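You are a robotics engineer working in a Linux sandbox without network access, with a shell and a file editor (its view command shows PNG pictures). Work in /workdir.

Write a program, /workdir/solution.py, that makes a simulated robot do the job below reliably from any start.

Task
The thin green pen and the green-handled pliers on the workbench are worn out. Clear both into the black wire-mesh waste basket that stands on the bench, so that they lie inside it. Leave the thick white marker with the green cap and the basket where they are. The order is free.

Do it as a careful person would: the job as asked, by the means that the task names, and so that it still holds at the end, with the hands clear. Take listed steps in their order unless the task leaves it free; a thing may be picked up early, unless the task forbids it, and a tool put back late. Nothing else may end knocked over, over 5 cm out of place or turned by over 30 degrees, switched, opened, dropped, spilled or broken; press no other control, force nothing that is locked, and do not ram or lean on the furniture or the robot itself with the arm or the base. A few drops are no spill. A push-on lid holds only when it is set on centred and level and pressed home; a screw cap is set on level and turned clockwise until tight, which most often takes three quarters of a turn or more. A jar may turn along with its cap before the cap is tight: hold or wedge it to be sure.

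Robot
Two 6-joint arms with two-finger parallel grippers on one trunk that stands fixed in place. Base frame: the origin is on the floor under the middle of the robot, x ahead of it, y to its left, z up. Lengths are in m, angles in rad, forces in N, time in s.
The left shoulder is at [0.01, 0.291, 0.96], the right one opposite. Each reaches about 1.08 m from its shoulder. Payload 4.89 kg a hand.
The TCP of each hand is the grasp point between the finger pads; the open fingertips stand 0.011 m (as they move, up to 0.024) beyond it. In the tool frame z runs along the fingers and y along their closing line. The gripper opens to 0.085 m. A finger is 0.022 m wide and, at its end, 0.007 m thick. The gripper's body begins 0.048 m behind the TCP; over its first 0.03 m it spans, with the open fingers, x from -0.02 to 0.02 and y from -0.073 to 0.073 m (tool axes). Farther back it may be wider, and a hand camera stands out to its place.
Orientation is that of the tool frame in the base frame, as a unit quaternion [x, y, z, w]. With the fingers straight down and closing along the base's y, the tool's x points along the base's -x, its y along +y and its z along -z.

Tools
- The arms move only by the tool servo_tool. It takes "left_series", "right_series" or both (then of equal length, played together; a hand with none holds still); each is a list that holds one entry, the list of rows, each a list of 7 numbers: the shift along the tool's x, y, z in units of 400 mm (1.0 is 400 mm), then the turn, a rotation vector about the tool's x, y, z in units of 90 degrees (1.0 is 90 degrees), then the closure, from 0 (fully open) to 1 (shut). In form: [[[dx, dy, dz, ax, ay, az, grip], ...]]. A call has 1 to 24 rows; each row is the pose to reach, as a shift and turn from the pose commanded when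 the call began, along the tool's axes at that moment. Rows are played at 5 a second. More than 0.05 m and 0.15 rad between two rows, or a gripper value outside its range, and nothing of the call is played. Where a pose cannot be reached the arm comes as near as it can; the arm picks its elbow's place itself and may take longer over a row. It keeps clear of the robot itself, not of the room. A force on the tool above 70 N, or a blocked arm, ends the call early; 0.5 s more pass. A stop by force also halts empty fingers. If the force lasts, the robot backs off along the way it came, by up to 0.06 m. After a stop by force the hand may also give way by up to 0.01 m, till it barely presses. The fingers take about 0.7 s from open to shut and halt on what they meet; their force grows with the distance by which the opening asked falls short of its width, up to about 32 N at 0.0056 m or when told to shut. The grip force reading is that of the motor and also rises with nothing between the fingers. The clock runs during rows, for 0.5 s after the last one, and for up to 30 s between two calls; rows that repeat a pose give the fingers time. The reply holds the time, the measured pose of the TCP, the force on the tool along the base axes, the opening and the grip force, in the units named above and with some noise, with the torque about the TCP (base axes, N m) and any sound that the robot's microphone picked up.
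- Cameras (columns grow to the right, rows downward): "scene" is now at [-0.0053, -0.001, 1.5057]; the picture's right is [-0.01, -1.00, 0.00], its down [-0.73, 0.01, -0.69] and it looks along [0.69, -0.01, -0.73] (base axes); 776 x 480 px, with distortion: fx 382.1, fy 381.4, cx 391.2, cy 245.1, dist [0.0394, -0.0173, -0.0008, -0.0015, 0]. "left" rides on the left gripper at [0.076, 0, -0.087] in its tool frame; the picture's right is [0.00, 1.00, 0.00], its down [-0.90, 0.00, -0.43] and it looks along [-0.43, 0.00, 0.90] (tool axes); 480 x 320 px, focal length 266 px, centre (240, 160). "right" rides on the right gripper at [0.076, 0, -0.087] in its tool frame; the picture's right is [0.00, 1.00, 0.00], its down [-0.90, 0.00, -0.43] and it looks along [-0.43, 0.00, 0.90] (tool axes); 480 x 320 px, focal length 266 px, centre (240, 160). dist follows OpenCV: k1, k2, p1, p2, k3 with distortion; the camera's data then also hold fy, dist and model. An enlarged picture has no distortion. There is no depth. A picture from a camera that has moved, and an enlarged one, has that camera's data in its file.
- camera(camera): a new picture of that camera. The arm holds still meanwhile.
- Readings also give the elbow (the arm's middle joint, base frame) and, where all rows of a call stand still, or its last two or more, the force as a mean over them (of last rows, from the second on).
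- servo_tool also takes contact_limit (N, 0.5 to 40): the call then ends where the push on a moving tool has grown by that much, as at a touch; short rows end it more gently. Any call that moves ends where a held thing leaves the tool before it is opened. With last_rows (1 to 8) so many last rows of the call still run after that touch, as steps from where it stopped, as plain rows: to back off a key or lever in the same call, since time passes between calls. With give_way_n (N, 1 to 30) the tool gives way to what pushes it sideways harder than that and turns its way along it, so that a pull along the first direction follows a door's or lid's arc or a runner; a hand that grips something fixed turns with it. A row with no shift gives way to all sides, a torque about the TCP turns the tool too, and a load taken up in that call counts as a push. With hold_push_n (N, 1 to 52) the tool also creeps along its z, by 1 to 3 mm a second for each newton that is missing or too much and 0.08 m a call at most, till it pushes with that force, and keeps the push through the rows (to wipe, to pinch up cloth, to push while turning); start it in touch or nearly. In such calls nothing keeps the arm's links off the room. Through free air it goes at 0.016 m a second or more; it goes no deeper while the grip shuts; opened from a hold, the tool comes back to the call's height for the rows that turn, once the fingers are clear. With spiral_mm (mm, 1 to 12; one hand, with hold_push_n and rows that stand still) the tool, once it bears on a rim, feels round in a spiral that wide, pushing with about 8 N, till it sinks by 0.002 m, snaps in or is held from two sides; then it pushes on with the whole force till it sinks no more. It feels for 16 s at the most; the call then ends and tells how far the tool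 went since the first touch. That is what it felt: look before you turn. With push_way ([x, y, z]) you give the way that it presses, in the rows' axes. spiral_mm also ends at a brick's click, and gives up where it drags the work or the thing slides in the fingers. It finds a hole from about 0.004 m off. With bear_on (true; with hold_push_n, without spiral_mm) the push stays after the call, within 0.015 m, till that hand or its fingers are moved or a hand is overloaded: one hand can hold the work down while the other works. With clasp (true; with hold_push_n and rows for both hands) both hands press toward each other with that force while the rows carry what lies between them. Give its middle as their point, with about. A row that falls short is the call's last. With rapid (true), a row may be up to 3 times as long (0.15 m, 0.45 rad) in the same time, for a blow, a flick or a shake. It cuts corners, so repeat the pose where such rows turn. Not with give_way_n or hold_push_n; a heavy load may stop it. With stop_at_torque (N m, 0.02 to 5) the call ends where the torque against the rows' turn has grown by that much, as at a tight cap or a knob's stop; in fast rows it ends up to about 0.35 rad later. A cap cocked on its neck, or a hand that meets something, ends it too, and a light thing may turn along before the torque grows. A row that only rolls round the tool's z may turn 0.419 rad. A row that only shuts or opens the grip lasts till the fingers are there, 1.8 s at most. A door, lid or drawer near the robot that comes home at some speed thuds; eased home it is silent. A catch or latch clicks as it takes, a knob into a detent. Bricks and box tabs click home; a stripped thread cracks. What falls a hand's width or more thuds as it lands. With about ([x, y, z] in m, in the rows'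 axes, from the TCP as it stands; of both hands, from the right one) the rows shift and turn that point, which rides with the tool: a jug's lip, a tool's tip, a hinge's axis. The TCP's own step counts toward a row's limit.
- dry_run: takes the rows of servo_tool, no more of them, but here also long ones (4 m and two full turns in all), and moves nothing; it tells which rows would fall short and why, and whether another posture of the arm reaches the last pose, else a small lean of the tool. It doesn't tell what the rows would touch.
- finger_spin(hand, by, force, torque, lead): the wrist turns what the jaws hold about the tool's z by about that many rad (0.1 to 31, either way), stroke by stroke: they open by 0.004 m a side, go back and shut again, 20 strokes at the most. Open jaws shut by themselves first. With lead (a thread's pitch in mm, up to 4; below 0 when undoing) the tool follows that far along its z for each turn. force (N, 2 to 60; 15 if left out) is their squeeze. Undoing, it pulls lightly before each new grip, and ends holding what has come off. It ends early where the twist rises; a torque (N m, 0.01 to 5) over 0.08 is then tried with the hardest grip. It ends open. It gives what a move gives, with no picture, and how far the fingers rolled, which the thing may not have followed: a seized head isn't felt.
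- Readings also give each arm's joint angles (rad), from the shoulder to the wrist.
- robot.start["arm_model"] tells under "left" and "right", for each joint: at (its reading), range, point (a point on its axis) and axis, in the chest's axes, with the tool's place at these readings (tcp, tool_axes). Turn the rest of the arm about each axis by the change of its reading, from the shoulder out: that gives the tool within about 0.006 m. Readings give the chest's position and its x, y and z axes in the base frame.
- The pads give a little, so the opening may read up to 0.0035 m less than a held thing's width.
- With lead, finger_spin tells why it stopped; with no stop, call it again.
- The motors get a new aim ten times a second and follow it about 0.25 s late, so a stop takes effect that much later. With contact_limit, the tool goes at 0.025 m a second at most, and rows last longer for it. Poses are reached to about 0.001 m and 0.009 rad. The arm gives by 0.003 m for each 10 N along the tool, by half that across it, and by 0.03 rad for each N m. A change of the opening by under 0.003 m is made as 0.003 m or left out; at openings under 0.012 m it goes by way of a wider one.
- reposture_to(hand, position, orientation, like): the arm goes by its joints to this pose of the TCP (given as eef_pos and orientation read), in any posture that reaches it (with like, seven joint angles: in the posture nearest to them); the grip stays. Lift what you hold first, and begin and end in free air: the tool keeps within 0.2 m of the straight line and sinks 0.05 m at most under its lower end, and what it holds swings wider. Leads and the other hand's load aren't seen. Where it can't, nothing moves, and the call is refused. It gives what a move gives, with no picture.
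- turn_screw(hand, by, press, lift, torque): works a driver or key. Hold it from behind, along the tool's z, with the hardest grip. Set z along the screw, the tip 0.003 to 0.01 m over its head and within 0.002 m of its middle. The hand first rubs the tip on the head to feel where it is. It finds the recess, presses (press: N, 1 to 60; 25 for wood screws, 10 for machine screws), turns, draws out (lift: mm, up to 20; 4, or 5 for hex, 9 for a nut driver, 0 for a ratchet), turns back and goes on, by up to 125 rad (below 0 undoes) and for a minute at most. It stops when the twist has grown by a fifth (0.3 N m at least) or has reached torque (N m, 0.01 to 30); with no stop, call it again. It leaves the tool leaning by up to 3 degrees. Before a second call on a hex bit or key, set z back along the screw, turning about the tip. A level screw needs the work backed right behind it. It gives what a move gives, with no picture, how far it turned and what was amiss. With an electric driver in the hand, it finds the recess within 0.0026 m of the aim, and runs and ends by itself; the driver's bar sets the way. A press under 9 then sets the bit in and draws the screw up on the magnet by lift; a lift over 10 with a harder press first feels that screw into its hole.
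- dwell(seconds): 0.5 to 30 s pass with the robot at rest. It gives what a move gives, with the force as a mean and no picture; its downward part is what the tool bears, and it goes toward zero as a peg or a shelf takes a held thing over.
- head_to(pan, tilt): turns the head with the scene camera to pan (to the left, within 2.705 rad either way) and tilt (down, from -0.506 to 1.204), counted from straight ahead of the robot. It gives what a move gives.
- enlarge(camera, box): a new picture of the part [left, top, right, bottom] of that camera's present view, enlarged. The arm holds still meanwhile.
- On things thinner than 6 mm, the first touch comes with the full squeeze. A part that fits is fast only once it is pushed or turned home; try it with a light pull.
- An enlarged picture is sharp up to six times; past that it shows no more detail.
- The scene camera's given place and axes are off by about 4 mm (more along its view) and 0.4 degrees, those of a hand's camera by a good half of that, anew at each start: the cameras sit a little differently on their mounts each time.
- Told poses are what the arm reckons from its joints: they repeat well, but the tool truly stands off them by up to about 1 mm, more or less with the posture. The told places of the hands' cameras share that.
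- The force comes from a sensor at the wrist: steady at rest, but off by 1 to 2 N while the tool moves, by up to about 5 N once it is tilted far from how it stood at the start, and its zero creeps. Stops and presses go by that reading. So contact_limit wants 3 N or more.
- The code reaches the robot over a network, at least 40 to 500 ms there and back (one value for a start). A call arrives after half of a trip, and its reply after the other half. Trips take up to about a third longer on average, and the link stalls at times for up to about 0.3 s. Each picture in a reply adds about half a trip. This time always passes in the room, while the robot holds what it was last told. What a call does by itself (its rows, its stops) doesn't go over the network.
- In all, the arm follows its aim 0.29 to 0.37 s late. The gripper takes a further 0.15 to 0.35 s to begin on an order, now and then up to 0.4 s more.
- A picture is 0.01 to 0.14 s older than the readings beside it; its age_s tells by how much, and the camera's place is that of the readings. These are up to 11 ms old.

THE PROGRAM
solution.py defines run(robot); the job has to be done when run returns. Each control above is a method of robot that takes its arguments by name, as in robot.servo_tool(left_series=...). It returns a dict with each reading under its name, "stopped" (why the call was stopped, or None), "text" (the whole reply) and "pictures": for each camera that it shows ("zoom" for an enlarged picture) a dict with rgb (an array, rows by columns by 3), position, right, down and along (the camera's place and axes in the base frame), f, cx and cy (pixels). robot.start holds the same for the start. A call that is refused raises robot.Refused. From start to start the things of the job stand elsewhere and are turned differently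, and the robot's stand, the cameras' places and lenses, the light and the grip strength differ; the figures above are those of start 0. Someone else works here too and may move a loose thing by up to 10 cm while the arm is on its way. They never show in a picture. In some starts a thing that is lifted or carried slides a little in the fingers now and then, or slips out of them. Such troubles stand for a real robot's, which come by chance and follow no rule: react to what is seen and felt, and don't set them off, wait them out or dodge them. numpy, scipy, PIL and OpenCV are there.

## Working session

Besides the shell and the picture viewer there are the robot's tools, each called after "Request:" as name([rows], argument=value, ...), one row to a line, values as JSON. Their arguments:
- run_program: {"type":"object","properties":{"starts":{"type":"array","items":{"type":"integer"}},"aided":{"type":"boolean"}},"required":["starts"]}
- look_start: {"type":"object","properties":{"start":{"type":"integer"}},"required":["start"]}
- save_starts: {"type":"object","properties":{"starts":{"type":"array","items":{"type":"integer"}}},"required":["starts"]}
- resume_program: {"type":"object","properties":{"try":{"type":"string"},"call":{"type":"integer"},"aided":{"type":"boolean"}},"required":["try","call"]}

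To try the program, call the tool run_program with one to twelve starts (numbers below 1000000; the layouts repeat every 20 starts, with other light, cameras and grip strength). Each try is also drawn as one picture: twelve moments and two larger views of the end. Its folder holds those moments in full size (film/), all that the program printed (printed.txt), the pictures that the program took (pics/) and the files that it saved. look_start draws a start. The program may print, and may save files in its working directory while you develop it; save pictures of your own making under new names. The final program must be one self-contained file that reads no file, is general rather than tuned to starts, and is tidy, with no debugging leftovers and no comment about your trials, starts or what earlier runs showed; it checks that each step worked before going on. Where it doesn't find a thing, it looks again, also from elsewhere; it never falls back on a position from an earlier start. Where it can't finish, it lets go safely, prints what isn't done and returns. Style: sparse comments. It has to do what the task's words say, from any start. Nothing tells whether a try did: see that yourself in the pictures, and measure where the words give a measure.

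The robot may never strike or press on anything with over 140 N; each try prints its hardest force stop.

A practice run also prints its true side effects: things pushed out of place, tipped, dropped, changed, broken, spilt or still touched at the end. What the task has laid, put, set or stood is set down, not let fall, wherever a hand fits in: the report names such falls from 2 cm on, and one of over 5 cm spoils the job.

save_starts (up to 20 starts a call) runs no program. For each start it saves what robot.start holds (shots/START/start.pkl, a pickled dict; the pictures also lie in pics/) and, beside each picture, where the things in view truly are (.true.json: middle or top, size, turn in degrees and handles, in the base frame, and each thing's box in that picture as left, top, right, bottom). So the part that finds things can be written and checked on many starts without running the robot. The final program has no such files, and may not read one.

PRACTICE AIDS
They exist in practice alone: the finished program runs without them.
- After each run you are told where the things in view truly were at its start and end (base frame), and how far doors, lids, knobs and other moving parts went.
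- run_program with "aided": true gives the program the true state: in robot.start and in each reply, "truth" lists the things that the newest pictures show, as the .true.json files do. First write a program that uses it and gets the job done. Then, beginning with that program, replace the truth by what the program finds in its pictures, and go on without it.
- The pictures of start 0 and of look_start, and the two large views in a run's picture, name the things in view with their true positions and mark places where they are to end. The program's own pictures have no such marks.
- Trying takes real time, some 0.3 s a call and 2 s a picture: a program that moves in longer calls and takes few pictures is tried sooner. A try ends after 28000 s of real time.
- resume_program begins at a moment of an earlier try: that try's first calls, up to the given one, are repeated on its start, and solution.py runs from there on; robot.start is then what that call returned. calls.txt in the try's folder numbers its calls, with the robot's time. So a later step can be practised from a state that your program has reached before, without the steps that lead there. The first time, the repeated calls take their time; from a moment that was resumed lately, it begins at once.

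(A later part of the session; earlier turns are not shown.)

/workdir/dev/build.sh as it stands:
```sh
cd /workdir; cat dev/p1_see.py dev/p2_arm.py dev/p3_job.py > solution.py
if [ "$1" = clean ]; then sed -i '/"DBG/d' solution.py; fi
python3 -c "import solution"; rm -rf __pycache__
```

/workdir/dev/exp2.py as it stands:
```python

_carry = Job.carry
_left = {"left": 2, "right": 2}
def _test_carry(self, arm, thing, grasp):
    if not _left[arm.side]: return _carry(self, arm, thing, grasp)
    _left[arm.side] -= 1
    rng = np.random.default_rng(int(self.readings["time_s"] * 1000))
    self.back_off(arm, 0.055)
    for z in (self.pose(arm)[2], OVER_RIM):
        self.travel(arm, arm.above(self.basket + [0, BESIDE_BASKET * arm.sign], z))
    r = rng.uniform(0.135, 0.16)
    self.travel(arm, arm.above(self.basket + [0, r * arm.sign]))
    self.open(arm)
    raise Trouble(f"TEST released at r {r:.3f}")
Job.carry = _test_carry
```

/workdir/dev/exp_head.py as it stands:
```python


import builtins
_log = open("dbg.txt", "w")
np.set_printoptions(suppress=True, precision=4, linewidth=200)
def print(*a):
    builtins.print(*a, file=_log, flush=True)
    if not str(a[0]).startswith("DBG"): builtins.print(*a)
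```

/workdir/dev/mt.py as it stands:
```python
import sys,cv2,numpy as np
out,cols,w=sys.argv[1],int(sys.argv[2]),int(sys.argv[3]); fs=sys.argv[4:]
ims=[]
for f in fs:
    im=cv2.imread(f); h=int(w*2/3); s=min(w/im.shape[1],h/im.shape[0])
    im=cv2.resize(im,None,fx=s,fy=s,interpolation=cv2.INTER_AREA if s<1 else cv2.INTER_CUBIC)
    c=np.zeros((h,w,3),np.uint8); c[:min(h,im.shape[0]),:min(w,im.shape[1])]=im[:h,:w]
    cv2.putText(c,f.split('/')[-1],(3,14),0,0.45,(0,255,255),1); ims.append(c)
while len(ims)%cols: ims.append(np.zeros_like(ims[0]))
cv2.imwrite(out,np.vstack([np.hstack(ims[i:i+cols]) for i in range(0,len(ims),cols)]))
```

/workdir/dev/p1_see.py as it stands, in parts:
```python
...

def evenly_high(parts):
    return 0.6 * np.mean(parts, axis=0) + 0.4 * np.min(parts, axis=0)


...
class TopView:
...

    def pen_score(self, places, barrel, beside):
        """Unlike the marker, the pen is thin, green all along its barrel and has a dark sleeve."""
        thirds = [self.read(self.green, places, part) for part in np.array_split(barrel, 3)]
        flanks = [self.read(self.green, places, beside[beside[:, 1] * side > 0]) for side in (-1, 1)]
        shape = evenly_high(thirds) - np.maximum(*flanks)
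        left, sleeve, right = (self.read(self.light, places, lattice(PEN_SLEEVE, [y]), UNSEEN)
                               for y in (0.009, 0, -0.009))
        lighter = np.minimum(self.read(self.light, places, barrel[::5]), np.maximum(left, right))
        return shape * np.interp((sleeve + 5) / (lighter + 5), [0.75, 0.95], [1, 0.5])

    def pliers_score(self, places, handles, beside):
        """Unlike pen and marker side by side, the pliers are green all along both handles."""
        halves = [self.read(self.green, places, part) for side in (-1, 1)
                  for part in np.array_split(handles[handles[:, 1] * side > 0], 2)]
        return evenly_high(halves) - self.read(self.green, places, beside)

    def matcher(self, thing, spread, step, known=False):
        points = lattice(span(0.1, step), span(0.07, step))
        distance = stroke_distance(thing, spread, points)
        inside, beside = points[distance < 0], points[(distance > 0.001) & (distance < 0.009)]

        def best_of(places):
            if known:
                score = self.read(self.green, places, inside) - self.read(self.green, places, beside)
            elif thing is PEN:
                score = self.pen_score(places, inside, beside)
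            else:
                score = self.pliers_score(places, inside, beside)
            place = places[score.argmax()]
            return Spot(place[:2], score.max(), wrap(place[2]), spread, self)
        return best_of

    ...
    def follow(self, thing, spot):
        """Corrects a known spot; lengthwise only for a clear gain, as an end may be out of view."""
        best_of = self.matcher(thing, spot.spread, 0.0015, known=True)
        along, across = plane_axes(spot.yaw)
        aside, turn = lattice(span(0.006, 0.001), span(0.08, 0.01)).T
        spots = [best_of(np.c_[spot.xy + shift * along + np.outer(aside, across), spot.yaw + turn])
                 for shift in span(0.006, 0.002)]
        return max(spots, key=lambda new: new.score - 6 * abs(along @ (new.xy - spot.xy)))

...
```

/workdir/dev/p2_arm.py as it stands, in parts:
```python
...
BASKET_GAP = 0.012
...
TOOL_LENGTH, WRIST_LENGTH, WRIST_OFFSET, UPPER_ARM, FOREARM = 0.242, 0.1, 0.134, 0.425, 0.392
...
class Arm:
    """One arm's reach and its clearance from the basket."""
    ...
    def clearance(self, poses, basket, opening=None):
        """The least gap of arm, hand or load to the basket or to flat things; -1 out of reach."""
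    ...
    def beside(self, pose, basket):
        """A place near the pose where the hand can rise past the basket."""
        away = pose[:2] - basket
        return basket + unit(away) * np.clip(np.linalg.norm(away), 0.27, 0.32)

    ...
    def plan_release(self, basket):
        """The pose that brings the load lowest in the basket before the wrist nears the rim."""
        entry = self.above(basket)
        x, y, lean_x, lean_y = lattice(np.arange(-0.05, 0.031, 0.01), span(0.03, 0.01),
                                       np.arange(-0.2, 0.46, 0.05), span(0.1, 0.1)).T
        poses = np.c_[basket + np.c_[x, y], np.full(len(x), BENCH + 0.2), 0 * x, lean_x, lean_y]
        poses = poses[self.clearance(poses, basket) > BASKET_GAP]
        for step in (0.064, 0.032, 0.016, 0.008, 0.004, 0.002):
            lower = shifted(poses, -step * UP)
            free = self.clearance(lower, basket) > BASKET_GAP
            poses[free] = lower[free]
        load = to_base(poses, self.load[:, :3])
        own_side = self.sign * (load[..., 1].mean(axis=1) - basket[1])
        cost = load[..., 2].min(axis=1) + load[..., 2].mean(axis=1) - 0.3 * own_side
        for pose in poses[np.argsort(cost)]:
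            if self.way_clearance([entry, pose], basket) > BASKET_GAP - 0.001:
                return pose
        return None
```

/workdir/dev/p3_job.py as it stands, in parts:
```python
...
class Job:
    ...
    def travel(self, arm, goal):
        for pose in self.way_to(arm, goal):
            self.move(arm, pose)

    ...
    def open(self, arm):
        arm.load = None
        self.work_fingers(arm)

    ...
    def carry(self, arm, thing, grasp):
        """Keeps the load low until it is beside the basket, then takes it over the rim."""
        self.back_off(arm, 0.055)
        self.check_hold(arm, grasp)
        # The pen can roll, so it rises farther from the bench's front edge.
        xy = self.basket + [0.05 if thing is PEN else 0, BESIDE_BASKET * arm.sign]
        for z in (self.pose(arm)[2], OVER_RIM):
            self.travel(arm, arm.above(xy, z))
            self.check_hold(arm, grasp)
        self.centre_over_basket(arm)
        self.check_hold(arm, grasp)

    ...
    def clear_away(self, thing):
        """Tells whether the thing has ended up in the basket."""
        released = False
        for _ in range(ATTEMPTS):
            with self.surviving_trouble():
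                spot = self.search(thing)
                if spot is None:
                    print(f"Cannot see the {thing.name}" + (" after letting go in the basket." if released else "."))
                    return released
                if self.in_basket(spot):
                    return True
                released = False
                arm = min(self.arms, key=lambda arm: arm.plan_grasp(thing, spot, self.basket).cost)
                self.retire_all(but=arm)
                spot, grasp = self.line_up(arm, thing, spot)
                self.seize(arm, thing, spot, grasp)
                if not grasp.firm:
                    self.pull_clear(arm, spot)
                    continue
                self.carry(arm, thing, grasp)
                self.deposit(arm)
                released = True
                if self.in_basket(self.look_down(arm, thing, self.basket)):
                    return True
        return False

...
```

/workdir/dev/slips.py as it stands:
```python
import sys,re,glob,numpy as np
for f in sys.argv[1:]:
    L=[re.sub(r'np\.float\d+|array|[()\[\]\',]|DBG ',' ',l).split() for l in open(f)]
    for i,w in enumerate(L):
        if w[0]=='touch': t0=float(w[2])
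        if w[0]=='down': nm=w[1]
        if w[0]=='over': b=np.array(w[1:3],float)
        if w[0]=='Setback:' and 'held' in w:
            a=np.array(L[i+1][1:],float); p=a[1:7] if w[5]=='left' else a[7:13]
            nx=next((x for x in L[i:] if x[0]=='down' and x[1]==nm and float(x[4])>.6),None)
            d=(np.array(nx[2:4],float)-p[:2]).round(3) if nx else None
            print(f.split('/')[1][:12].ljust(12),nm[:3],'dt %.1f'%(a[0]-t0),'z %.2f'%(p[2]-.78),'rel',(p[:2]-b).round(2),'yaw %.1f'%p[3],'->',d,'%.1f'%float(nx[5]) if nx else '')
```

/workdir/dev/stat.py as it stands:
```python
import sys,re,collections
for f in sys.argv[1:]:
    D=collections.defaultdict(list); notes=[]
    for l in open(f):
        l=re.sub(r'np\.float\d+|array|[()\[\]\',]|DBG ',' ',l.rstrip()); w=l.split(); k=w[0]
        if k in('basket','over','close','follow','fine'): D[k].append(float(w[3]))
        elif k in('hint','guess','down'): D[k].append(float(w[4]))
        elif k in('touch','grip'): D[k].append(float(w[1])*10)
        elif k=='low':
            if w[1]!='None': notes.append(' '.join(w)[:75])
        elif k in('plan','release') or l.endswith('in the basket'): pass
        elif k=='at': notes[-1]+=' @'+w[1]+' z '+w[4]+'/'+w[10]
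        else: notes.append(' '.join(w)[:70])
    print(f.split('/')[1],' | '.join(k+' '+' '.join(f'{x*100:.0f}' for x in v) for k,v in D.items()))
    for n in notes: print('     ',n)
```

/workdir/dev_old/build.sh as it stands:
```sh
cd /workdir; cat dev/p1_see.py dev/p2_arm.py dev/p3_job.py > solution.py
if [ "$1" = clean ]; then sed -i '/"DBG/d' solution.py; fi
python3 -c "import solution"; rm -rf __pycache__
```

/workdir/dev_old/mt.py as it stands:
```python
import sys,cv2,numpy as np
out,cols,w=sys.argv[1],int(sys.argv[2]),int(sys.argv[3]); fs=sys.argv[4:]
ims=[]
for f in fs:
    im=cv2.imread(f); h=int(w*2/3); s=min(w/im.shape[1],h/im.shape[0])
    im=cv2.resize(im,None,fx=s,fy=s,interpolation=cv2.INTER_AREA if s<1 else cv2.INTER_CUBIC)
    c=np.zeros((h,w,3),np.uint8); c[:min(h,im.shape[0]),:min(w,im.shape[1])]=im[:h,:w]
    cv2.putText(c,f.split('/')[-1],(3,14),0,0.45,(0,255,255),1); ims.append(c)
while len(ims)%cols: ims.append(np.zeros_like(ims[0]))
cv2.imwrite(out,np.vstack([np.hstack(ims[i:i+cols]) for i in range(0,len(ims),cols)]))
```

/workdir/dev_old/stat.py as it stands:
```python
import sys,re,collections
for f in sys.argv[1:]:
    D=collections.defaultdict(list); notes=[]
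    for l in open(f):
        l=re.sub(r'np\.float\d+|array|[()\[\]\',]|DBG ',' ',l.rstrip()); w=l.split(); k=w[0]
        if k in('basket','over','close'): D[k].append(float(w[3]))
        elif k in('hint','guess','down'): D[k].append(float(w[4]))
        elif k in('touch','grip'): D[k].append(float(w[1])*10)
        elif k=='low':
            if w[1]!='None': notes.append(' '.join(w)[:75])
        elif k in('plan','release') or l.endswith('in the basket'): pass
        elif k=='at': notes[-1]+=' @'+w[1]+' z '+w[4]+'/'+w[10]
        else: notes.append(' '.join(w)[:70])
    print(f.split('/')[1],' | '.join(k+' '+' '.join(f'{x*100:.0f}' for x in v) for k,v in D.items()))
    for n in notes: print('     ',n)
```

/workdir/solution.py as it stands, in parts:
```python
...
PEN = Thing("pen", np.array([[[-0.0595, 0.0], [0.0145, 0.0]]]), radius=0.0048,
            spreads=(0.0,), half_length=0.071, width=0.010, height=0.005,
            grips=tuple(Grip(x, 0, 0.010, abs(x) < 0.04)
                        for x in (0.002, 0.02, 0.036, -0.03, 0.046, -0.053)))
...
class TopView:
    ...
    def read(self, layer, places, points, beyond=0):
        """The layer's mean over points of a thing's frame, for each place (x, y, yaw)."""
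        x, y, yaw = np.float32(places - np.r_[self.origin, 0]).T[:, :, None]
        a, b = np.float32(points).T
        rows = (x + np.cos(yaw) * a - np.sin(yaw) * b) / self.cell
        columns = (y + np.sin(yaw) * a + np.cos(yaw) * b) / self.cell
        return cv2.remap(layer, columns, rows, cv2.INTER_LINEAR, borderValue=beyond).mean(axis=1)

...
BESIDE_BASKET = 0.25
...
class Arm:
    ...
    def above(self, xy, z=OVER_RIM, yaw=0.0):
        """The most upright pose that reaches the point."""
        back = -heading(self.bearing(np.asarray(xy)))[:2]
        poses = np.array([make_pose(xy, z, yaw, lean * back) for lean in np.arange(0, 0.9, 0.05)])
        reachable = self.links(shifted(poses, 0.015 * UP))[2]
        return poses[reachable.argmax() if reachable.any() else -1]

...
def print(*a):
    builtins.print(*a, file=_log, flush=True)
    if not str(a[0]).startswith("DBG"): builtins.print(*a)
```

Request:
run_program(starts=[300,301,302,304,312,313,314,315,316,317,318,319])

```text
start 300: the program ran to its end; ended at 182 s after 72 calls; force stops 0; side effects: none; picture: runs/016_start300/film.png
truly, at the start (base frame, m): pen middle [0.598, -0.374, 0.785], turned -93.0 degrees; waste paper basket middle [0.683, -0.034, 0.925], turned -172.0 degrees; pliers middle [0.714, 0.348, 0.788], turned -177.0 degrees
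truly, at the end (base frame, m): pen middle [0.668, -0.061, 0.788], turned -179.0 degrees; waste paper basket middle [0.682, -0.034, 0.925], turned -172.0 degrees; pliers middle [0.668, -0.009, 0.792], turned -179.0 degrees
truly, parts that move: sprung holder jaw slides from 0 (shut) to 10 (open) mm: -0.2 at the start, -0.2 to -0.2 on the way, -0.2 at the end; kitchen scale tare button slides from 0 (shut) to 2 (open) mm: -0 at the start, -0 to -0 on the way, -0 at the end; top drawer unit drawer slides from 0 (shut) to 328 (open) mm: 0 at the start, 0 to 0 on the way, 0 at the end; small carton flap turns from 0 (shut) to 88 (open) degrees: 0 at the start, 0 to 0 on the way, 0 at the end; brass wool slides from 0 (shut) to 8 (open) mm: -0 at the start, -0 to -0 on the way, -0 at the end; test button slides from 0 (shut) to 2 (open) mm: -0 at the start, -0 to -0 on the way, -0 at the end; flash button slides from 0 (shut) to 2 (open) mm: -0 at the start, -0 to -0 on the way, -0 at the end; tester lid turns from 0 (shut) to 95 (open) degrees: -0 at the start, -0 to -0 on the way, -0 at the end
pen: in the basket
pliers: in the basket

start 301: the program ran to its end; ended at 270 s after 121 calls; force stops 0; side effects: none; picture: runs/016_start301/film.png
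truly, at the start (base frame, m): pen middle [0.753, -0.176, 0.785], turned 98.0 degrees; waste paper basket middle [0.77, 0.05, 0.925], turned -90.0 degrees; pliers middle [0.77, 0.424, 0.788], turned -19.0 degrees
truly, at the end (base frame, m): pen middle [0.754, 0.029, 0.788], turned 176.0 degrees; waste paper basket middle [0.77, 0.05, 0.925], turned -90.0 degrees; pliers middle [0.761, 0.059, 0.794], turned -2.0 degrees
truly, parts that move: sprung holder jaw slides from 0 (shut) to 10 (open) mm: -0.2 at the start, -0.2 to -0.2 on the way, -0.2 at the end; small carton flap turns from 0 (shut) to 88 (open) degrees: 0 at the start, 0 to 0 on the way, 0 at the end; brass wool slides from 0 (shut) to 8 (open) mm: -0 at the start, -0 to -0 on the way, -0 at the end; test button slides from 0 (shut) to 2 (open) mm: -0 at the start, -0 to -0 on the way, -0 at the end; flash button slides from 0 (shut) to 2 (open) mm: -0 at the start, -0 to -0 on the way, -0 at the end; tester lid turns from 0 (shut) to 95 (open) degrees: -0 at the start, -0 to -0 on the way, -0 at the end; tester pressure plate slides from 0 (shut) to 12 (open) mm: -0 at the start, -0 to -0 on the way, -0 at the end; voltage dial turns from 0 (shut) to 270 (open) degrees: 0 at the start, 0 to 0 on the way, 0 at the end
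Setback: the place of the pen has changed
Setback: stopped in row 12 (right hand): the held thing left the tool; the commanded pose is now the measured one
Setback: stopped in row 7 (left hand): the held thing left the tool; the commanded pose is now the measured one
pen: in the basket
pliers: in the basket

start 302: the program ran to its end; ended at 491 s after 221 calls; force stops 0; side effects: none; picture: runs/016_start302/film.png
truly, at the start (base frame, m): pen middle [0.649, -0.201, 0.785], turned -36.0 degrees; waste paper basket middle [0.72, 0.05, 0.925], turned -90.0 degrees; pliers middle [0.652, 0.416, 0.788], turned -108.0 degrees
truly, at the end (base frame, m): pen middle [0.698, 0.018, 0.789], turned 2.0 degrees; waste paper basket middle [0.72, 0.05, 0.925], turned -90.0 degrees; pliers middle [0.704, 0.048, 0.792], turned -176.0 degrees
truly, parts that move: sprung holder jaw slides from 0 (shut) to 10 (open) mm: -0.2 at the start, -0.2 to -0.2 on the way, -0.2 at the end; small carton flap turns from 0 (shut) to 88 (open) degrees: 0 at the start, 0 to 0 on the way, 0 at the end; top drawer unit drawer slides from 0 (shut) to 328 (open) mm: 0 at the start, 0 to 0 on the way, 0 at the end; brass wool slides from 0 (shut) to 8 (open) mm: -0 at the start, -0 to -0 on the way, -0 at the end; test button slides from 0 (shut) to 2 (open) mm: -0 at the start, -0 to -0 on the way, -0 at the end; flash button slides from 0 (shut) to 2 (open) mm: -0 at the start, -0 to -0 on the way, -0 at the end; tester lid turns from 0 (shut) to 95 (open) degrees: -0 at the start, -0 to -0 on the way, -0 at the end; tester pressure plate slides from 0 (shut) to 12 (open) mm: -0 at the start, -0 to -0 on the way, -0 at the end
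Setback: lost sight of the pliers
Setback: stopped in row 9 (left hand): the held thing left the tool; the commanded pose is now the measured one
Setback: stopped in row 6 (left hand): the held thing left the tool; the commanded pose is now the measured one
Setback: stopped in row 12 (left hand): the held thing left the tool; the commanded pose is now the measured one
pen: in the basket
pliers: in the basket

start 304: the program ran to its end; ended at 173 s after 73 calls; force stops 0; side effects: none; picture: runs/016_start304/film.png
truly, at the start (base frame, m): pen middle [0.684, -0.254, 0.785], turned 50.0 degrees; waste paper basket middle [0.72, 0.0, 0.925], turned -90.0 degrees; pliers middle [0.749, 0.191, 0.788], turned 180.0 degrees
truly, at the end (base frame, m): pen middle [0.699, -0.034, 0.788], turned 2.0 degrees; waste paper basket middle [0.72, 0.0, 0.925], turned -90.0 degrees; pliers middle [0.731, 0.015, 0.792], turned -177.0 degrees
truly, parts that move: sprung holder jaw slides from 0 (shut) to 10 (open) mm: -0.2 at the start, -0.2 to -0.2 on the way, -0.2 at the end; small carton flap turns from 0 (shut) to 88 (open) degrees: 0 at the start, 0 to 0 on the way, 0 at the end; top drawer unit drawer slides from 0 (shut) to 328 (open) mm: 0 at the start, 0 to 0 on the way, 0 at the end; brass wool slides from 0 (shut) to 8 (open) mm: -0 at the start, -0 to -0 on the way, -0 at the end; flash button slides from 0 (shut) to 2 (open) mm: -0 at the start, -0 to -0 on the way, -0 at the end; test button slides from 0 (shut) to 2 (open) mm: -0 at the start, -0 to -0 on the way, -0 at the end; tester lid turns from 0 (shut) to 95 (open) degrees: -0 at the start, -0 to -0 on the way, -0 at the end; voltage dial turns from 0 (shut) to 270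 (open) degrees: 0 at the start, 0 to 0 on the way, 0 at the end
pen: in the basket
pliers: in the basket

start 312: the program ran to its end; ended at 192 s after 72 calls; force stops 0; side effects: none; picture: runs/016_start312/film.png
truly, at the start (base frame, m): pen middle [0.667, -0.199, 0.785], turned 51.0 degrees; waste paper basket middle [0.72, 0.05, 0.925], turned -90.0 degrees; pliers middle [0.722, 0.383, 0.788], turned 144.0 degrees
truly, at the end (base frame, m): pen middle [0.7, 0.019, 0.789], turned 1.0 degrees; waste paper basket middle [0.72, 0.05, 0.925], turned -90.0 degrees; pliers middle [0.704, 0.062, 0.792], turned -179.0 degrees
truly, parts that move: sprung holder jaw slides from 0 (shut) to 10 (open) mm: -0.2 at the start, -0.2 to -0.2 on the way, -0.2 at the end; small carton flap turns from 0 (shut) to 88 (open) degrees: 0 at the start, 0 to 0 on the way, 0 at the end; top drawer unit drawer slides from 0 (shut) to 328 (open) mm: 0 at the start, 0 to 0 on the way, 0 at the end; brass wool slides from 0 (shut) to 8 (open) mm: -0 at the start, -0 to -0 on the way, -0 at the end; test button slides from 0 (shut) to 2 (open) mm: -0 at the start, -0 to -0 on the way, -0 at the end; flash button slides from 0 (shut) to 2 (open) mm: -0 at the start, -0 to -0 on the way, -0 at the end; tester lid turns from 0 (shut) to 95 (open) degrees: -0 at the start, -0 to -0 on the way, -0 at the end; tester pressure plate slides from 0 (shut) to 12 (open) mm: -0 at the start, -0 to -0 on the way, -0 at the end
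pen: in the basket
pliers: in the basket

start 313: the program ran to its end; ended at 207 s after 88 calls; force stops 0; side effects: none; picture: runs/016_start313/film.png
truly, at the start (base frame, m): pen middle [0.82, -0.228, 0.785], turned 136.0 degrees; waste paper basket middle [0.77, 0.0, 0.925], turned -90.0 degrees; pliers middle [0.789, 0.46, 0.788], turned 2.0 degrees
truly, at the end (base frame, m): pen middle [0.76, -0.032, 0.789], turned -178.0 degrees; waste paper basket middle [0.77, 0.0, 0.925], turned -90.0 degrees; pliers middle [0.764, 0.001, 0.792], turned -2.0 degrees
truly, parts that move: sprung holder jaw slides from 0 (shut) to 10 (open) mm: -0.2 at the start, -0.2 to -0.2 on the way, -0.2 at the end; small carton flap turns from 0 (shut) to 88 (open) degrees: 0 at the start, 0 to 0 on the way, 0 at the end; brass wool slides from 0 (shut) to 8 (open) mm: -0 at the start, -0 to -0 on the way, -0 at the end; tester lid turns from 0 (shut) to 95 (open) degrees: -0 at the start, -0 to -0 on the way, -0 at the end; test button slides from 0 (shut) to 2 (open) mm: -0 at the start, -0 to -0 on the way, -0 at the end; tester pressure plate slides from 0 (shut) to 12 (open) mm: -0 at the start, -0 to -0 on the way, -0 at the end; flash button slides from 0 (shut) to 2 (open) mm: -0 at the start, -0 to -0 on the way, -0 at the end; voltage dial turns from 0 (shut) to 270 (open) degrees: 0 at the start, 0 to 0 on the way, 0 at the end
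Setback: the place of the pliers has changed
pen: in the basket
pliers: in the basket

start 314: the program ran to its end; ended at 331 s after 150 calls; force stops 0; side effects: none; picture: runs/016_start314/film.png
truly, at the start (base frame, m): pen middle [0.913, -0.388, 0.785], turned -153.0 degrees; waste paper basket middle [0.72, 0.0, 0.925], turned -90.0 degrees; pliers middle [0.791, 0.426, 0.788], turned 104.0 degrees
truly, at the end (base frame, m): pen middle [0.703, -0.032, 0.789], turned -178.0 degrees; waste paper basket middle [0.719, 0.001, 0.925], turned -90.0 degrees; pliers middle [0.711, 0.026, 0.792], turned 2.0 degrees
truly, parts that move: sprung holder jaw slides from 0 (shut) to 10 (open) mm: -0.2 at the start, -0.2 to -0.2 on the way, -0.2 at the end; brass wool slides from 0 (shut) to 8 (open) mm: -0 at the start, -0 to -0 on the way, -0 at the end; enrol button slides from 0 (shut) to 2 (open) mm: -0 at the start, -0 to -0 on the way, -0 at the end; small carton flap turns from 0 (shut) to 88 (open) degrees: 0 at the start, 0 to 0 on the way, 0 at the end; tester lid turns from 0 (shut) to 95 (open) degrees: -0 at the start, -0 to -0 on the way, -0 at the end; test button slides from 0 (shut) to 2 (open) mm: -0 at the start, -0 to -0 on the way, -0 at the end; tester pressure plate slides from 0 (shut) to 12 (open) mm: -0 at the start, -0 to -0 on the way, -0 at the end; flash button slides from 0 (shut) to 2 (open) mm: -0 at the start, -0 to -0 on the way, -0 at the end
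Setback: stopped in row 10 (left hand): the held thing left the tool; the commanded pose is now the measured one
Setback: stopped in row 6 (left hand): the held thing left the tool; the commanded pose is now the measured one
Setback: stopped in row 5 (left hand): the held thing left the tool; the commanded pose is now the measured one
pen: in the basket
pliers: in the basket

start 315: the program ran to its end; ended at 238 s after 113 calls; force stops 0; side effects: none; picture: runs/016_start315/film.png
truly, at the start (base frame, m): pen middle [0.725, -0.18, 0.785], turned 81.0 degrees; waste paper basket middle [0.72, 0.05, 0.925], turned -90.0 degrees; pliers middle [0.684, 0.509, 0.788], turned -3.0 degrees
truly, at the end (base frame, m): pen middle [0.712, 0.065, 0.789], turned -20.0 degrees; waste paper basket middle [0.72, 0.05, 0.925], turned -90.0 degrees; pliers middle [0.711, 0.046, 0.796], turned 1.0 degrees
truly, parts that move: sprung holder jaw slides from 0 (shut) to 10 (open) mm: -0.2 at the start, -0.2 to -0.2 on the way, -0.2 at the end; small carton flap turns from 0 (shut) to 88 (open) degrees: 0 at the start, 0 to 0 on the way, 0 at the end; brass wool slides from 0 (shut) to 8 (open) mm: -0 at the start, -0 to -0 on the way, -0 at the end; top drawer unit drawer slides from 0 (shut) to 328 (open) mm: 0 at the start, 0 to 0 on the way, 0 at the end; tester lid turns from 0 (shut) to 95 (open) degrees: -0 at the start, -0 to -0 on the way, -0 at the end; test button slides from 0 (shut) to 2 (open) mm: -0 at the start, -0 to -0 on the way, -0 at the end; flash button slides from 0 (shut) to 2 (open) mm: -0 at the start, -0 to -0 on the way, -0 at the end; voltage dial turns from 0 (shut) to 270 (open) degrees: 0 at the start, 0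 to 0 on the way, 0 at the end
Setback: lost sight of the pen
Setback: stopped in row 11 (right hand): the held thing left the tool; the commanded pose is now the measured one
pen: in the basket
pliers: in the basket

start 316: the program ran to its end; ended at 348 s after 151 calls; force stops 0; side effects: none; picture: runs/016_start316/film.png
truly, at the start (base frame, m): pen middle [0.735, -0.275, 0.785], turned 31.0 degrees; waste paper basket middle [0.72, 0.0, 0.925], turned -90.0 degrees; pliers middle [0.816, 0.371, 0.788], turned 92.0 degrees
truly, at the end (base frame, m): pen middle [0.697, -0.03, 0.789], turned -1.0 degrees; waste paper basket middle [0.72, -0.001, 0.925], turned -90.0 degrees; pliers middle [0.703, -0.004, 0.792], turned -175.0 degrees
truly, parts that move: sprung holder jaw slides from 0 (shut) to 10 (open) mm: -0.2 at the start, -0.2 to -0.2 on the way, -0.2 at the end; brass wool slides from 0 (shut) to 8 (open) mm: -0 at the start, -0 to -0 on the way, -0 at the end; small carton flap turns from 0 (shut) to 88 (open) degrees: 0 at the start, 0 to 0 on the way, 0 at the end; test button slides from 0 (shut) to 2 (open) mm: -0 at the start, -0 to -0 on the way, -0 at the end; flash button slides from 0 (shut) to 2 (open) mm: -0 at the start, -0 to -0 on the way, -0 at the end; tester lid turns from 0 (shut) to 95 (open) degrees: -0 at the start, -0 to -0 on the way, -0 at the end; tester pressure plate slides from 0 (shut) to 12 (open) mm: -0 at the start, -0 to -0 on the way, -0 at the end; voltage dial turns from 0 (shut) to 270 (open) degrees: 0 at the start, 0 to 0 on the way, 0 at the end
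Setback: stopped in row 5 (left hand): the held thing left the tool; the commanded pose is now the measured one
pen: in the basket
pliers: in the basket

start 317: the program ran to its end; ended at 180 s after 72 calls; force stops 0; side effects: none; picture: runs/016_start317/film.png
truly, at the start (base frame, m): pen middle [0.712, -0.377, 0.785], turned -3.0 degrees; waste paper basket middle [0.67, 0.0, 0.925], turned -90.0 degrees; pliers middle [0.713, 0.32, 0.788], turned -34.0 degrees
truly, at the end (base frame, m): pen middle [0.647, -0.033, 0.788], turned 2.0 degrees; waste paper basket middle [0.67, 0.0, 0.925], turned -90.0 degrees; pliers middle [0.659, 0.004, 0.792], turned -1.0 degrees; marker pen middle [0.66, -0.43, 0.789], turned -10.0 degrees
truly, parts that move: sprung holder jaw slides from 0 (shut) to 10 (open) mm: -0.2 at the start, -0.2 to -0.2 on the way, -0.2 at the end; brass wool slides from 0 (shut) to 8 (open) mm: -0 at the start, -0 to -0 on the way, -0 at the end; top drawer unit drawer slides from 0 (shut) to 328 (open) mm: 0 at the start, 0 to 0 on the way, 0 at the end; small carton flap turns from 0 (shut) to 88 (open) degrees: 0 at the start, 0 to 0 on the way, 0 at the end; test button slides from 0 (shut) to 2 (open) mm: -0 at the start, -0 to -0 on the way, -0 at the end; flash button slides from 0 (shut) to 2 (open) mm: -0 at the start, -0 to -0 on the way, -0 at the end; tester lid turns from 0 (shut) to 95 (open) degrees: -0 at the start, -0 to -0 on the way, -0 at the end; tester pressure plate slides from 0 (shut) to 12 (open) mm: -0 at the start, -0 to -0 on the way, -0 at the end
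pen: in the basket
pliers: in the basket

start 318: the program ran to its end; ended at 171 s after 72 calls; force stops 0; side effects: none; picture: runs/016_start318/film.png
truly, at the start (base frame, m): pen middle [0.727, -0.309, 0.785], turned -159.0 degrees; waste paper basket middle [0.72, 0.0, 0.925], turned -90.0 degrees; pliers middle [0.667, 0.471, 0.788], turned -78.0 degrees
truly, at the end (base frame, m): pen middle [0.696, -0.034, 0.788], turned -179.0 degrees; waste paper basket middle [0.72, 0.0, 0.925], turned -90.0 degrees; pliers middle [0.71, 0.003, 0.792], turned -2.0 degrees
truly, parts that move: sprung holder jaw slides from 0 (shut) to 10 (open) mm: -0.2 at the start, -0.2 to -0.2 on the way, -0.2 at the end; brass wool slides from 0 (shut) to 8 (open) mm: -0 at the start, -0 to -0 on the way, -0 at the end; top drawer unit drawer slides from 0 (shut) to 328 (open) mm: 0 at the start, 0 to 0 on the way, 0 at the end; small carton flap turns from 0 (shut) to 88 (open) degrees: 0 at the start, 0 to 0 on the way, 0 at the end; tester lid turns from 0 (shut) to 95 (open) degrees: -0 at the start, -0 to -0 on the way, -0 at the end; test button slides from 0 (shut) to 2 (open) mm: -0 at the start, -0 to -0 on the way, -0 at the end; voltage dial turns from 0 (shut) to 270 (open) degrees: 0 at the start, 0 to 0 on the way, 0 at the end; tester pressure plate slides from 0 (shut) to 12 (open) mm: -0 at the start, -0 to -0 on the way, -0 at the end
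pen: in the basket
pliers: in the basket

start 319: the program ran to its end; ended at 219 s after 95 calls; force stops 0; side effects: none; picture: runs/016_start319/film.png
truly, at the start (base frame, m): pen middle [0.913, -0.377, 0.785], turned -171.0 degrees; waste paper basket middle [0.72, 0.05, 0.925], turned -90.0 degrees; pliers middle [0.663, 0.473, 0.788], turned -79.0 degrees
truly, at the end (base frame, m): pen middle [0.694, 0.017, 0.788], turned 167.0 degrees; waste paper basket middle [0.72, 0.05, 0.925], turned -90.0 degrees; pliers middle [0.713, 0.053, 0.792], turned 1.0 degrees
truly, parts that move: enrol button slides from 0 (shut) to 2 (open) mm: -0 at the start, -0 to -0 on the way, -0 at the end; brass wool slides from 0 (shut) to 8 (open) mm: -0 at the start, -0 to -0 on the way, -0 at the end; sprung holder jaw slides from 0 (shut) to 10 (open) mm: -0.2 at the start, -0.2 to -0.2 on the way, -0.2 at the end; small carton flap turns from 0 (shut) to 88 (open) degrees: 0 at the start, 0 to 0 on the way, 0 at the end; test button slides from 0 (shut) to 2 (open) mm: -0 at the start, -0 to -0 on the way, -0 at the end; tester lid turns from 0 (shut) to 95 (open) degrees: -0 at the start, -0 to -0 on the way, -0 at the end; flash button slides from 0 (shut) to 2 (open) mm: -0 at the start, -0 to -0 on the way, -0 at the end; tester pressure plate slides from 0 (shut) to 12 (open) mm: -0 at the start, -0 to -0 on the way, -0 at the end
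Setback: the place of the pen has changed
Setback: stopped in row 11 (right hand): the held thing left the tool; the commanded pose is now the measured one
pen: in the basket
pliers: in the basket
```

```bash
cd /workdir; python3 dev/stat.py runs/016_*/dbg.txt | grep -v Setback | sed -E 's/\| close[^|]*//; s/\| guess[^|]*//; s/\| follow[^|]*//; s/\| touch[^|]*//' | cut -c1-330;  python3 dev/slips.py runs/016_*/dbg.txt | awk '$6>0.09'; c(){ sed -E 's/np\.(float[0-9]+)?//g; s/array//g; s/DBG //; s/([0-9]\.[0-9]{3})[0-9]+/\1/g; s/[][(),]//g; s/ +/ /g'; }; grep -E "down pl|plan|Setb" runs/016_start316/dbg.txt | c | cut -c1-110; python3 dev/mt.py dev/a.png 4 320 $(for d in runs/016_*; do ls $d/pics/*_zoom.png | tail -1; done)
```

```text
016_start300 basket 83 | hint 82 86 | over 82 76 90 82 | down 86 90 | grip 10 49 | fine 91 88
016_start301 basket 64 | hint 74 71 83 59 74 | over 80 64 60 70 74 68 43 | down 92 92 89 88 88 | grip 10 50 50 | fine 81
016_start302 basket 82 | hint 86 82 89 89 84 84 89 85 | over 74 61 95 96 94 95 97 94 94 80 | down 85 90 92 90 91 91 93 92 | grip 10 48 50 14 51 50 50 | fine 90 83
016_start304 basket 75 | hint 74 87 | over 73 51 88 75 | down 92 90 | grip 10 52 | fine 91 89
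016_start312 basket 83 | hint 77 57 | over 77 74 97 80 | down 92 90 | grip 10 50 | fine 90 82
016_start313 basket 78 | hint 86 71 81 | over 68 52 72 74 55 | down 89 85 84 | grip 10 50 | fine 91 83
016_start314 basket 80 | hint 79 53 78 78 84 | over 82 79 82 77 77 76 42 | down 91 87 86 86 88 | grip 10 50 50 49 50 | fine 89 84
016_start315 basket 72 | hint 77 77 80 81 | over 83 73 75 72 98 56 | down 91 89 91 89 | grip 10 10 50 | fine 88 76
016_start316 basket 79 | hint 78 53 74 80 80 | over 78 73 80 77 77 80 63 | down 92 88 89 92 90 | grip 10 50 14 48 50 | fine 89 81
016_start317 basket 77 | hint 89 70 | over 98 85 99 60 | down 89 90 | grip 10 50 | fine 90 87
016_start318 basket 76 | hint 76 68 | over 80 77 87 47 | down 88 89 | grip 10 50 | fine 91 85
016_start319 basket 82 | hint 79 89 82 68 | over 76 73 68 72 93 55 | down 91 92 86 90 | grip 10 50 | fine 86
016_start301 pen dt 22.7 z 0.15 rel [-0.   -0.02] yaw -0.0 -> [-0.017  0.006] 3.1
016_start301 pli dt 11.9 z 0.26 rel [-0.    0.25] yaw 0.0 -> [-0.013  0.045] -0.1
016_start302 pli dt 13.3 z 0.35 rel [-0.    0.25] yaw -0.0 -> [ 0.035 -0.079] 3.0
016_start302 pli dt 12.0 z 0.22 rel [-0.    0.25] yaw 0.0 -> [0.011 0.063] -3.0
016_start302 pli dt 13.5 z 0.38 rel [0.   0.25] yaw -0.0 -> [ 0.025 -0.038] 3.0
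016_start314 pli dt 13.9 z 0.36 rel [0.   0.25] yaw 0.0 -> [0.095 0.003] -0.1
016_start316 pli dt 18.9 z 0.39 rel [-0.    0.11] yaw 0.0 -> [0.01  0.022] 3.1
016_start319 pen dt 20.6 z 0.17 rel [-0.01 -0.02] yaw -0.0 -> [-0.006 -0.028] 2.6
plan Graspcost=2.237 gap=0.054 pose= 0.736 -0.269 0.804 0.536 0. 0. width=0.01 opening=0.033 firm=True_
down pliers 0.808 0.370 0.884 1.597 0.010
plan Graspcost=2.697 gap=0.051 pose= 0.808 0.374 0.801 -1.544 -0. 0. width=0.049 opening=0.073 firm=True_
Setback: stopped in row 5 left hand: the held thing left the tool; the commanded pose is now the measured one
down pliers 0.730 0.136 0.886 3.121 0.0
plan Graspcost=10.063 gap=0.012 pose= 0.797 0.163 0.808 -0.02 0.301 0.084 width=0.013 opening=0.036 firm=False
down pliers 0.721 0.244 0.915 2.953 0.229
plan Graspcost=7.461 gap=0.052 pose= 0.698 0.248 0.802 -0.188 -0. 0. width=0.042 opening=0.085 firm=False_
down pliers 0.714 0.254 0.901 2.953 0.010
plan Graspcost=2.130 gap=0.051 pose= 0.710 0.255 0.801 -0.187 -0. 0. width=0.049 opening=0.073 firm=True_
```

View /workdir/dev/a.png

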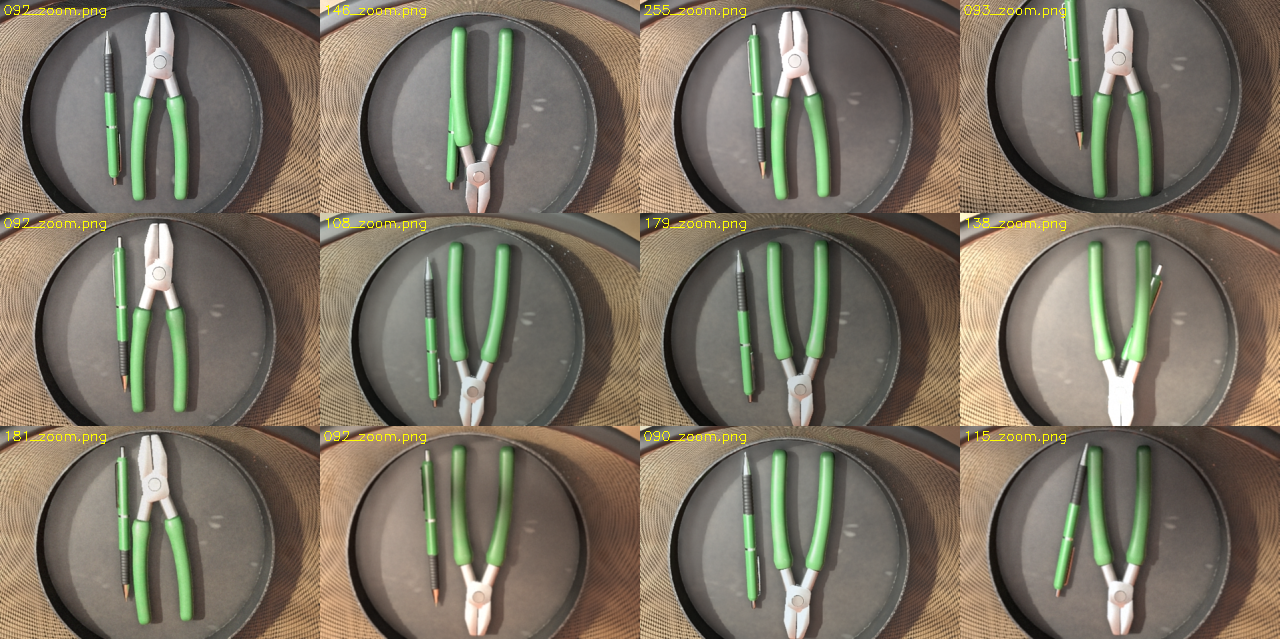

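```bash
cd /workdir && python3 - <<'E'
def sub(f,a,b):
    s=open(f).read(); assert s.count(a)==1,(f,a,s.count(a)); open(f,'w').write(s.replace(a,b))
f='dev/p3_job.py'
sub(f,'''        # The pen can roll, so it rises farther from the bench's front edge.
        xy = self.basket + [0.05 if thing is PEN else 0, BESIDE_BASKET * arm.sign]
''','''        # In case of a fall, the pen keeps off the bench's edge and the pliers off the basket.
        x, y = (0.05, BESIDE_BASKET) if thing is PEN else (0.0, BESIDE_BASKET + 0.04)
''')
sub(f,"self.travel(arm, arm.above(xy, z))","self.travel(arm, arm.above(self.basket + [x, y * arm.sign], z))")
sub(f,'''        """Tells whether the thing has ended up in the basket."""
        released = False
''','''        """Tells whether the thing is seen in the basket in the end."""
''')
sub(f,'''                    print(f"Cannot see the {thing.name}" + (" after letting go in the basket." if released else "."))
                    return released
''','''                    print(f"Cannot see the {thing.name}.")
                    return False
''')
sub(f,"                released = False\n","")
sub(f,"                released = True\n","")
E
sh dev/build.sh clean; awk 'length>100{print FILENAME":"FNR": "$0}' solution.py; wc -l solution.py; python3 -m pyflakes solution.py 2>&1 | head -3; python3 - <<'E'
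import re
s=open('/workdir/solution.py').read()
for n in set(re.findall(r'def (\w+)',s)+re.findall(r'\b([A-Z][A-Z_]+)\b',s)):
    if len(re.findall(r'\b'+n+r'\b',s))<2: print('once:',n)
E
```

```text
solution.py:203:         flanks = [self.read(self.green, places, beside[beside[:, 1] * side > 0]) for side in (-1, 1)]
solution.py:223:                 score = self.read(self.green, places, inside) - self.read(self.green, places, beside)
solution.py:270:     """A handle of the pliers looks much like the pen's barrel, so the better fit claims its green."""
solution.py:372:         return np.arctan2(y, x) + self.sign * np.arcsin(np.minimum(WRIST_OFFSET / np.hypot(x, y), 1))
solution.py:558:             rows = np.pi / 2 * max(np.linalg.norm(change[:3]) / step, np.linalg.norm(change[3:]) / 0.14)
solution.py:741:         # The fingers grow longer as they shut, so after touching the bench they give way by that much.
830 solution.py
python3.13: No module named pyflakes
once: DONE
once: TCP
once: MORPH_ELLIPSE
once: run
once: NOT
once: MORPH_CLOSE
once: MORPH_GRADIENT
```

```bash
cd /workdir && python3 - <<'E'
def sub(f,a,b):
    s=open(f).read(); assert s.count(a)==1,(f,a,s.count(a)); open(f,'w').write(s.replace(a,b))
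f='dev/p1_see.py'
sub(f,"flanks = [self.read(self.green, places, beside[beside[:, 1] * side > 0]) for side in (-1, 1)]","flanks = [self.read(self.green, places, part) for part in sides(beside)]")
sub(f,'''        halves = [self.read(self.green, places, part) for side in (-1, 1)
                  for part in np.array_split(handles[handles[:, 1] * side > 0], 2)]
''','''        halves = [self.read(self.green, places, part)
                  for handle in sides(handles) for part in np.array_split(handle, 2)]
''')
sub(f,'''def evenly_high(parts):''','''def sides(points):
    return points[points[:, 1] < 0], points[points[:, 1] > 0]


def evenly_high(parts):''')
sub(f,'''    def pen_score(self''','''    def plain_score(self, places, inside, beside):
        return self.read(self.green, places, inside) - self.read(self.green, places, beside)

    def pen_score(self''')
sub(f,'''
        def best_of(places):
            if known:
                score = self.read(self.green, places, inside) - self.read(self.green, places, beside)
            elif thing is PEN:
                score = self.pen_score(places, inside, beside)
            else:
                score = self.pliers_score(places, inside, beside)
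''','''        rate = rate or (self.pen_score if thing is PEN else self.pliers_score)

        def best_of(places):
            score = rate(places, inside, beside)
''')
sub(f,"step, known=False):","step, rate=None):")
sub(f,"0.0015, known=True)","0.0015, self.plain_score)")
sub(f,"A handle of the pliers looks much like the pen's barrel, so the better fit claims its green.","A pliers handle looks much like the pen's barrel, so the better fit claims its green.")
f='dev/p2_arm.py'
sub(f,"        return np.arctan2(y, x) + self.sign * np.arcsin(np.minimum(WRIST_OFFSET / np.hypot(x, y), 1))","        outward = np.arcsin(np.minimum(WRIST_OFFSET / np.hypot(x, y), 1))\n        return np.arctan2(y, x) + self.sign * outward")
sub(f,'''        poses = poses[self.clearance(poses, basket) > BASKET_GAP]
''','''        poses = poses[self.clearance(poses, basket) > BASKET_GAP]
        if not len(poses):
            return None
''')
f='dev/p3_job.py'
sub(f,"            rows = np.pi / 2 * max(np.linalg.norm(change[:3]) / step, np.linalg.norm(change[3:]) / 0.14)","            distance, angle = np.linalg.norm(change.reshape(2, 3), axis=1)\n            rows = np.pi / 2 * max(distance / step, angle / 0.14)")
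sub(f,"# The fingers grow longer as they shut, so after touching the bench they give way by that much.","# The fingers reach farther when shut, so after the touch the hand rises by that much.")
E
cat > dev/exp4.py <<'E'

_rel = Arm.plan_release
_once = {"left": 1, "right": 1}
def _test_rel(self, basket):
    if _once[self.side]:
        _once[self.side] = 0
        return None
    return _rel(self, basket)
Arm.plan_release = _test_rel
E
sh dev/build.sh && cat dev/exp_head.py dev/exp2.py dev/exp4.py >> solution.py
```

```text
(no output)
```

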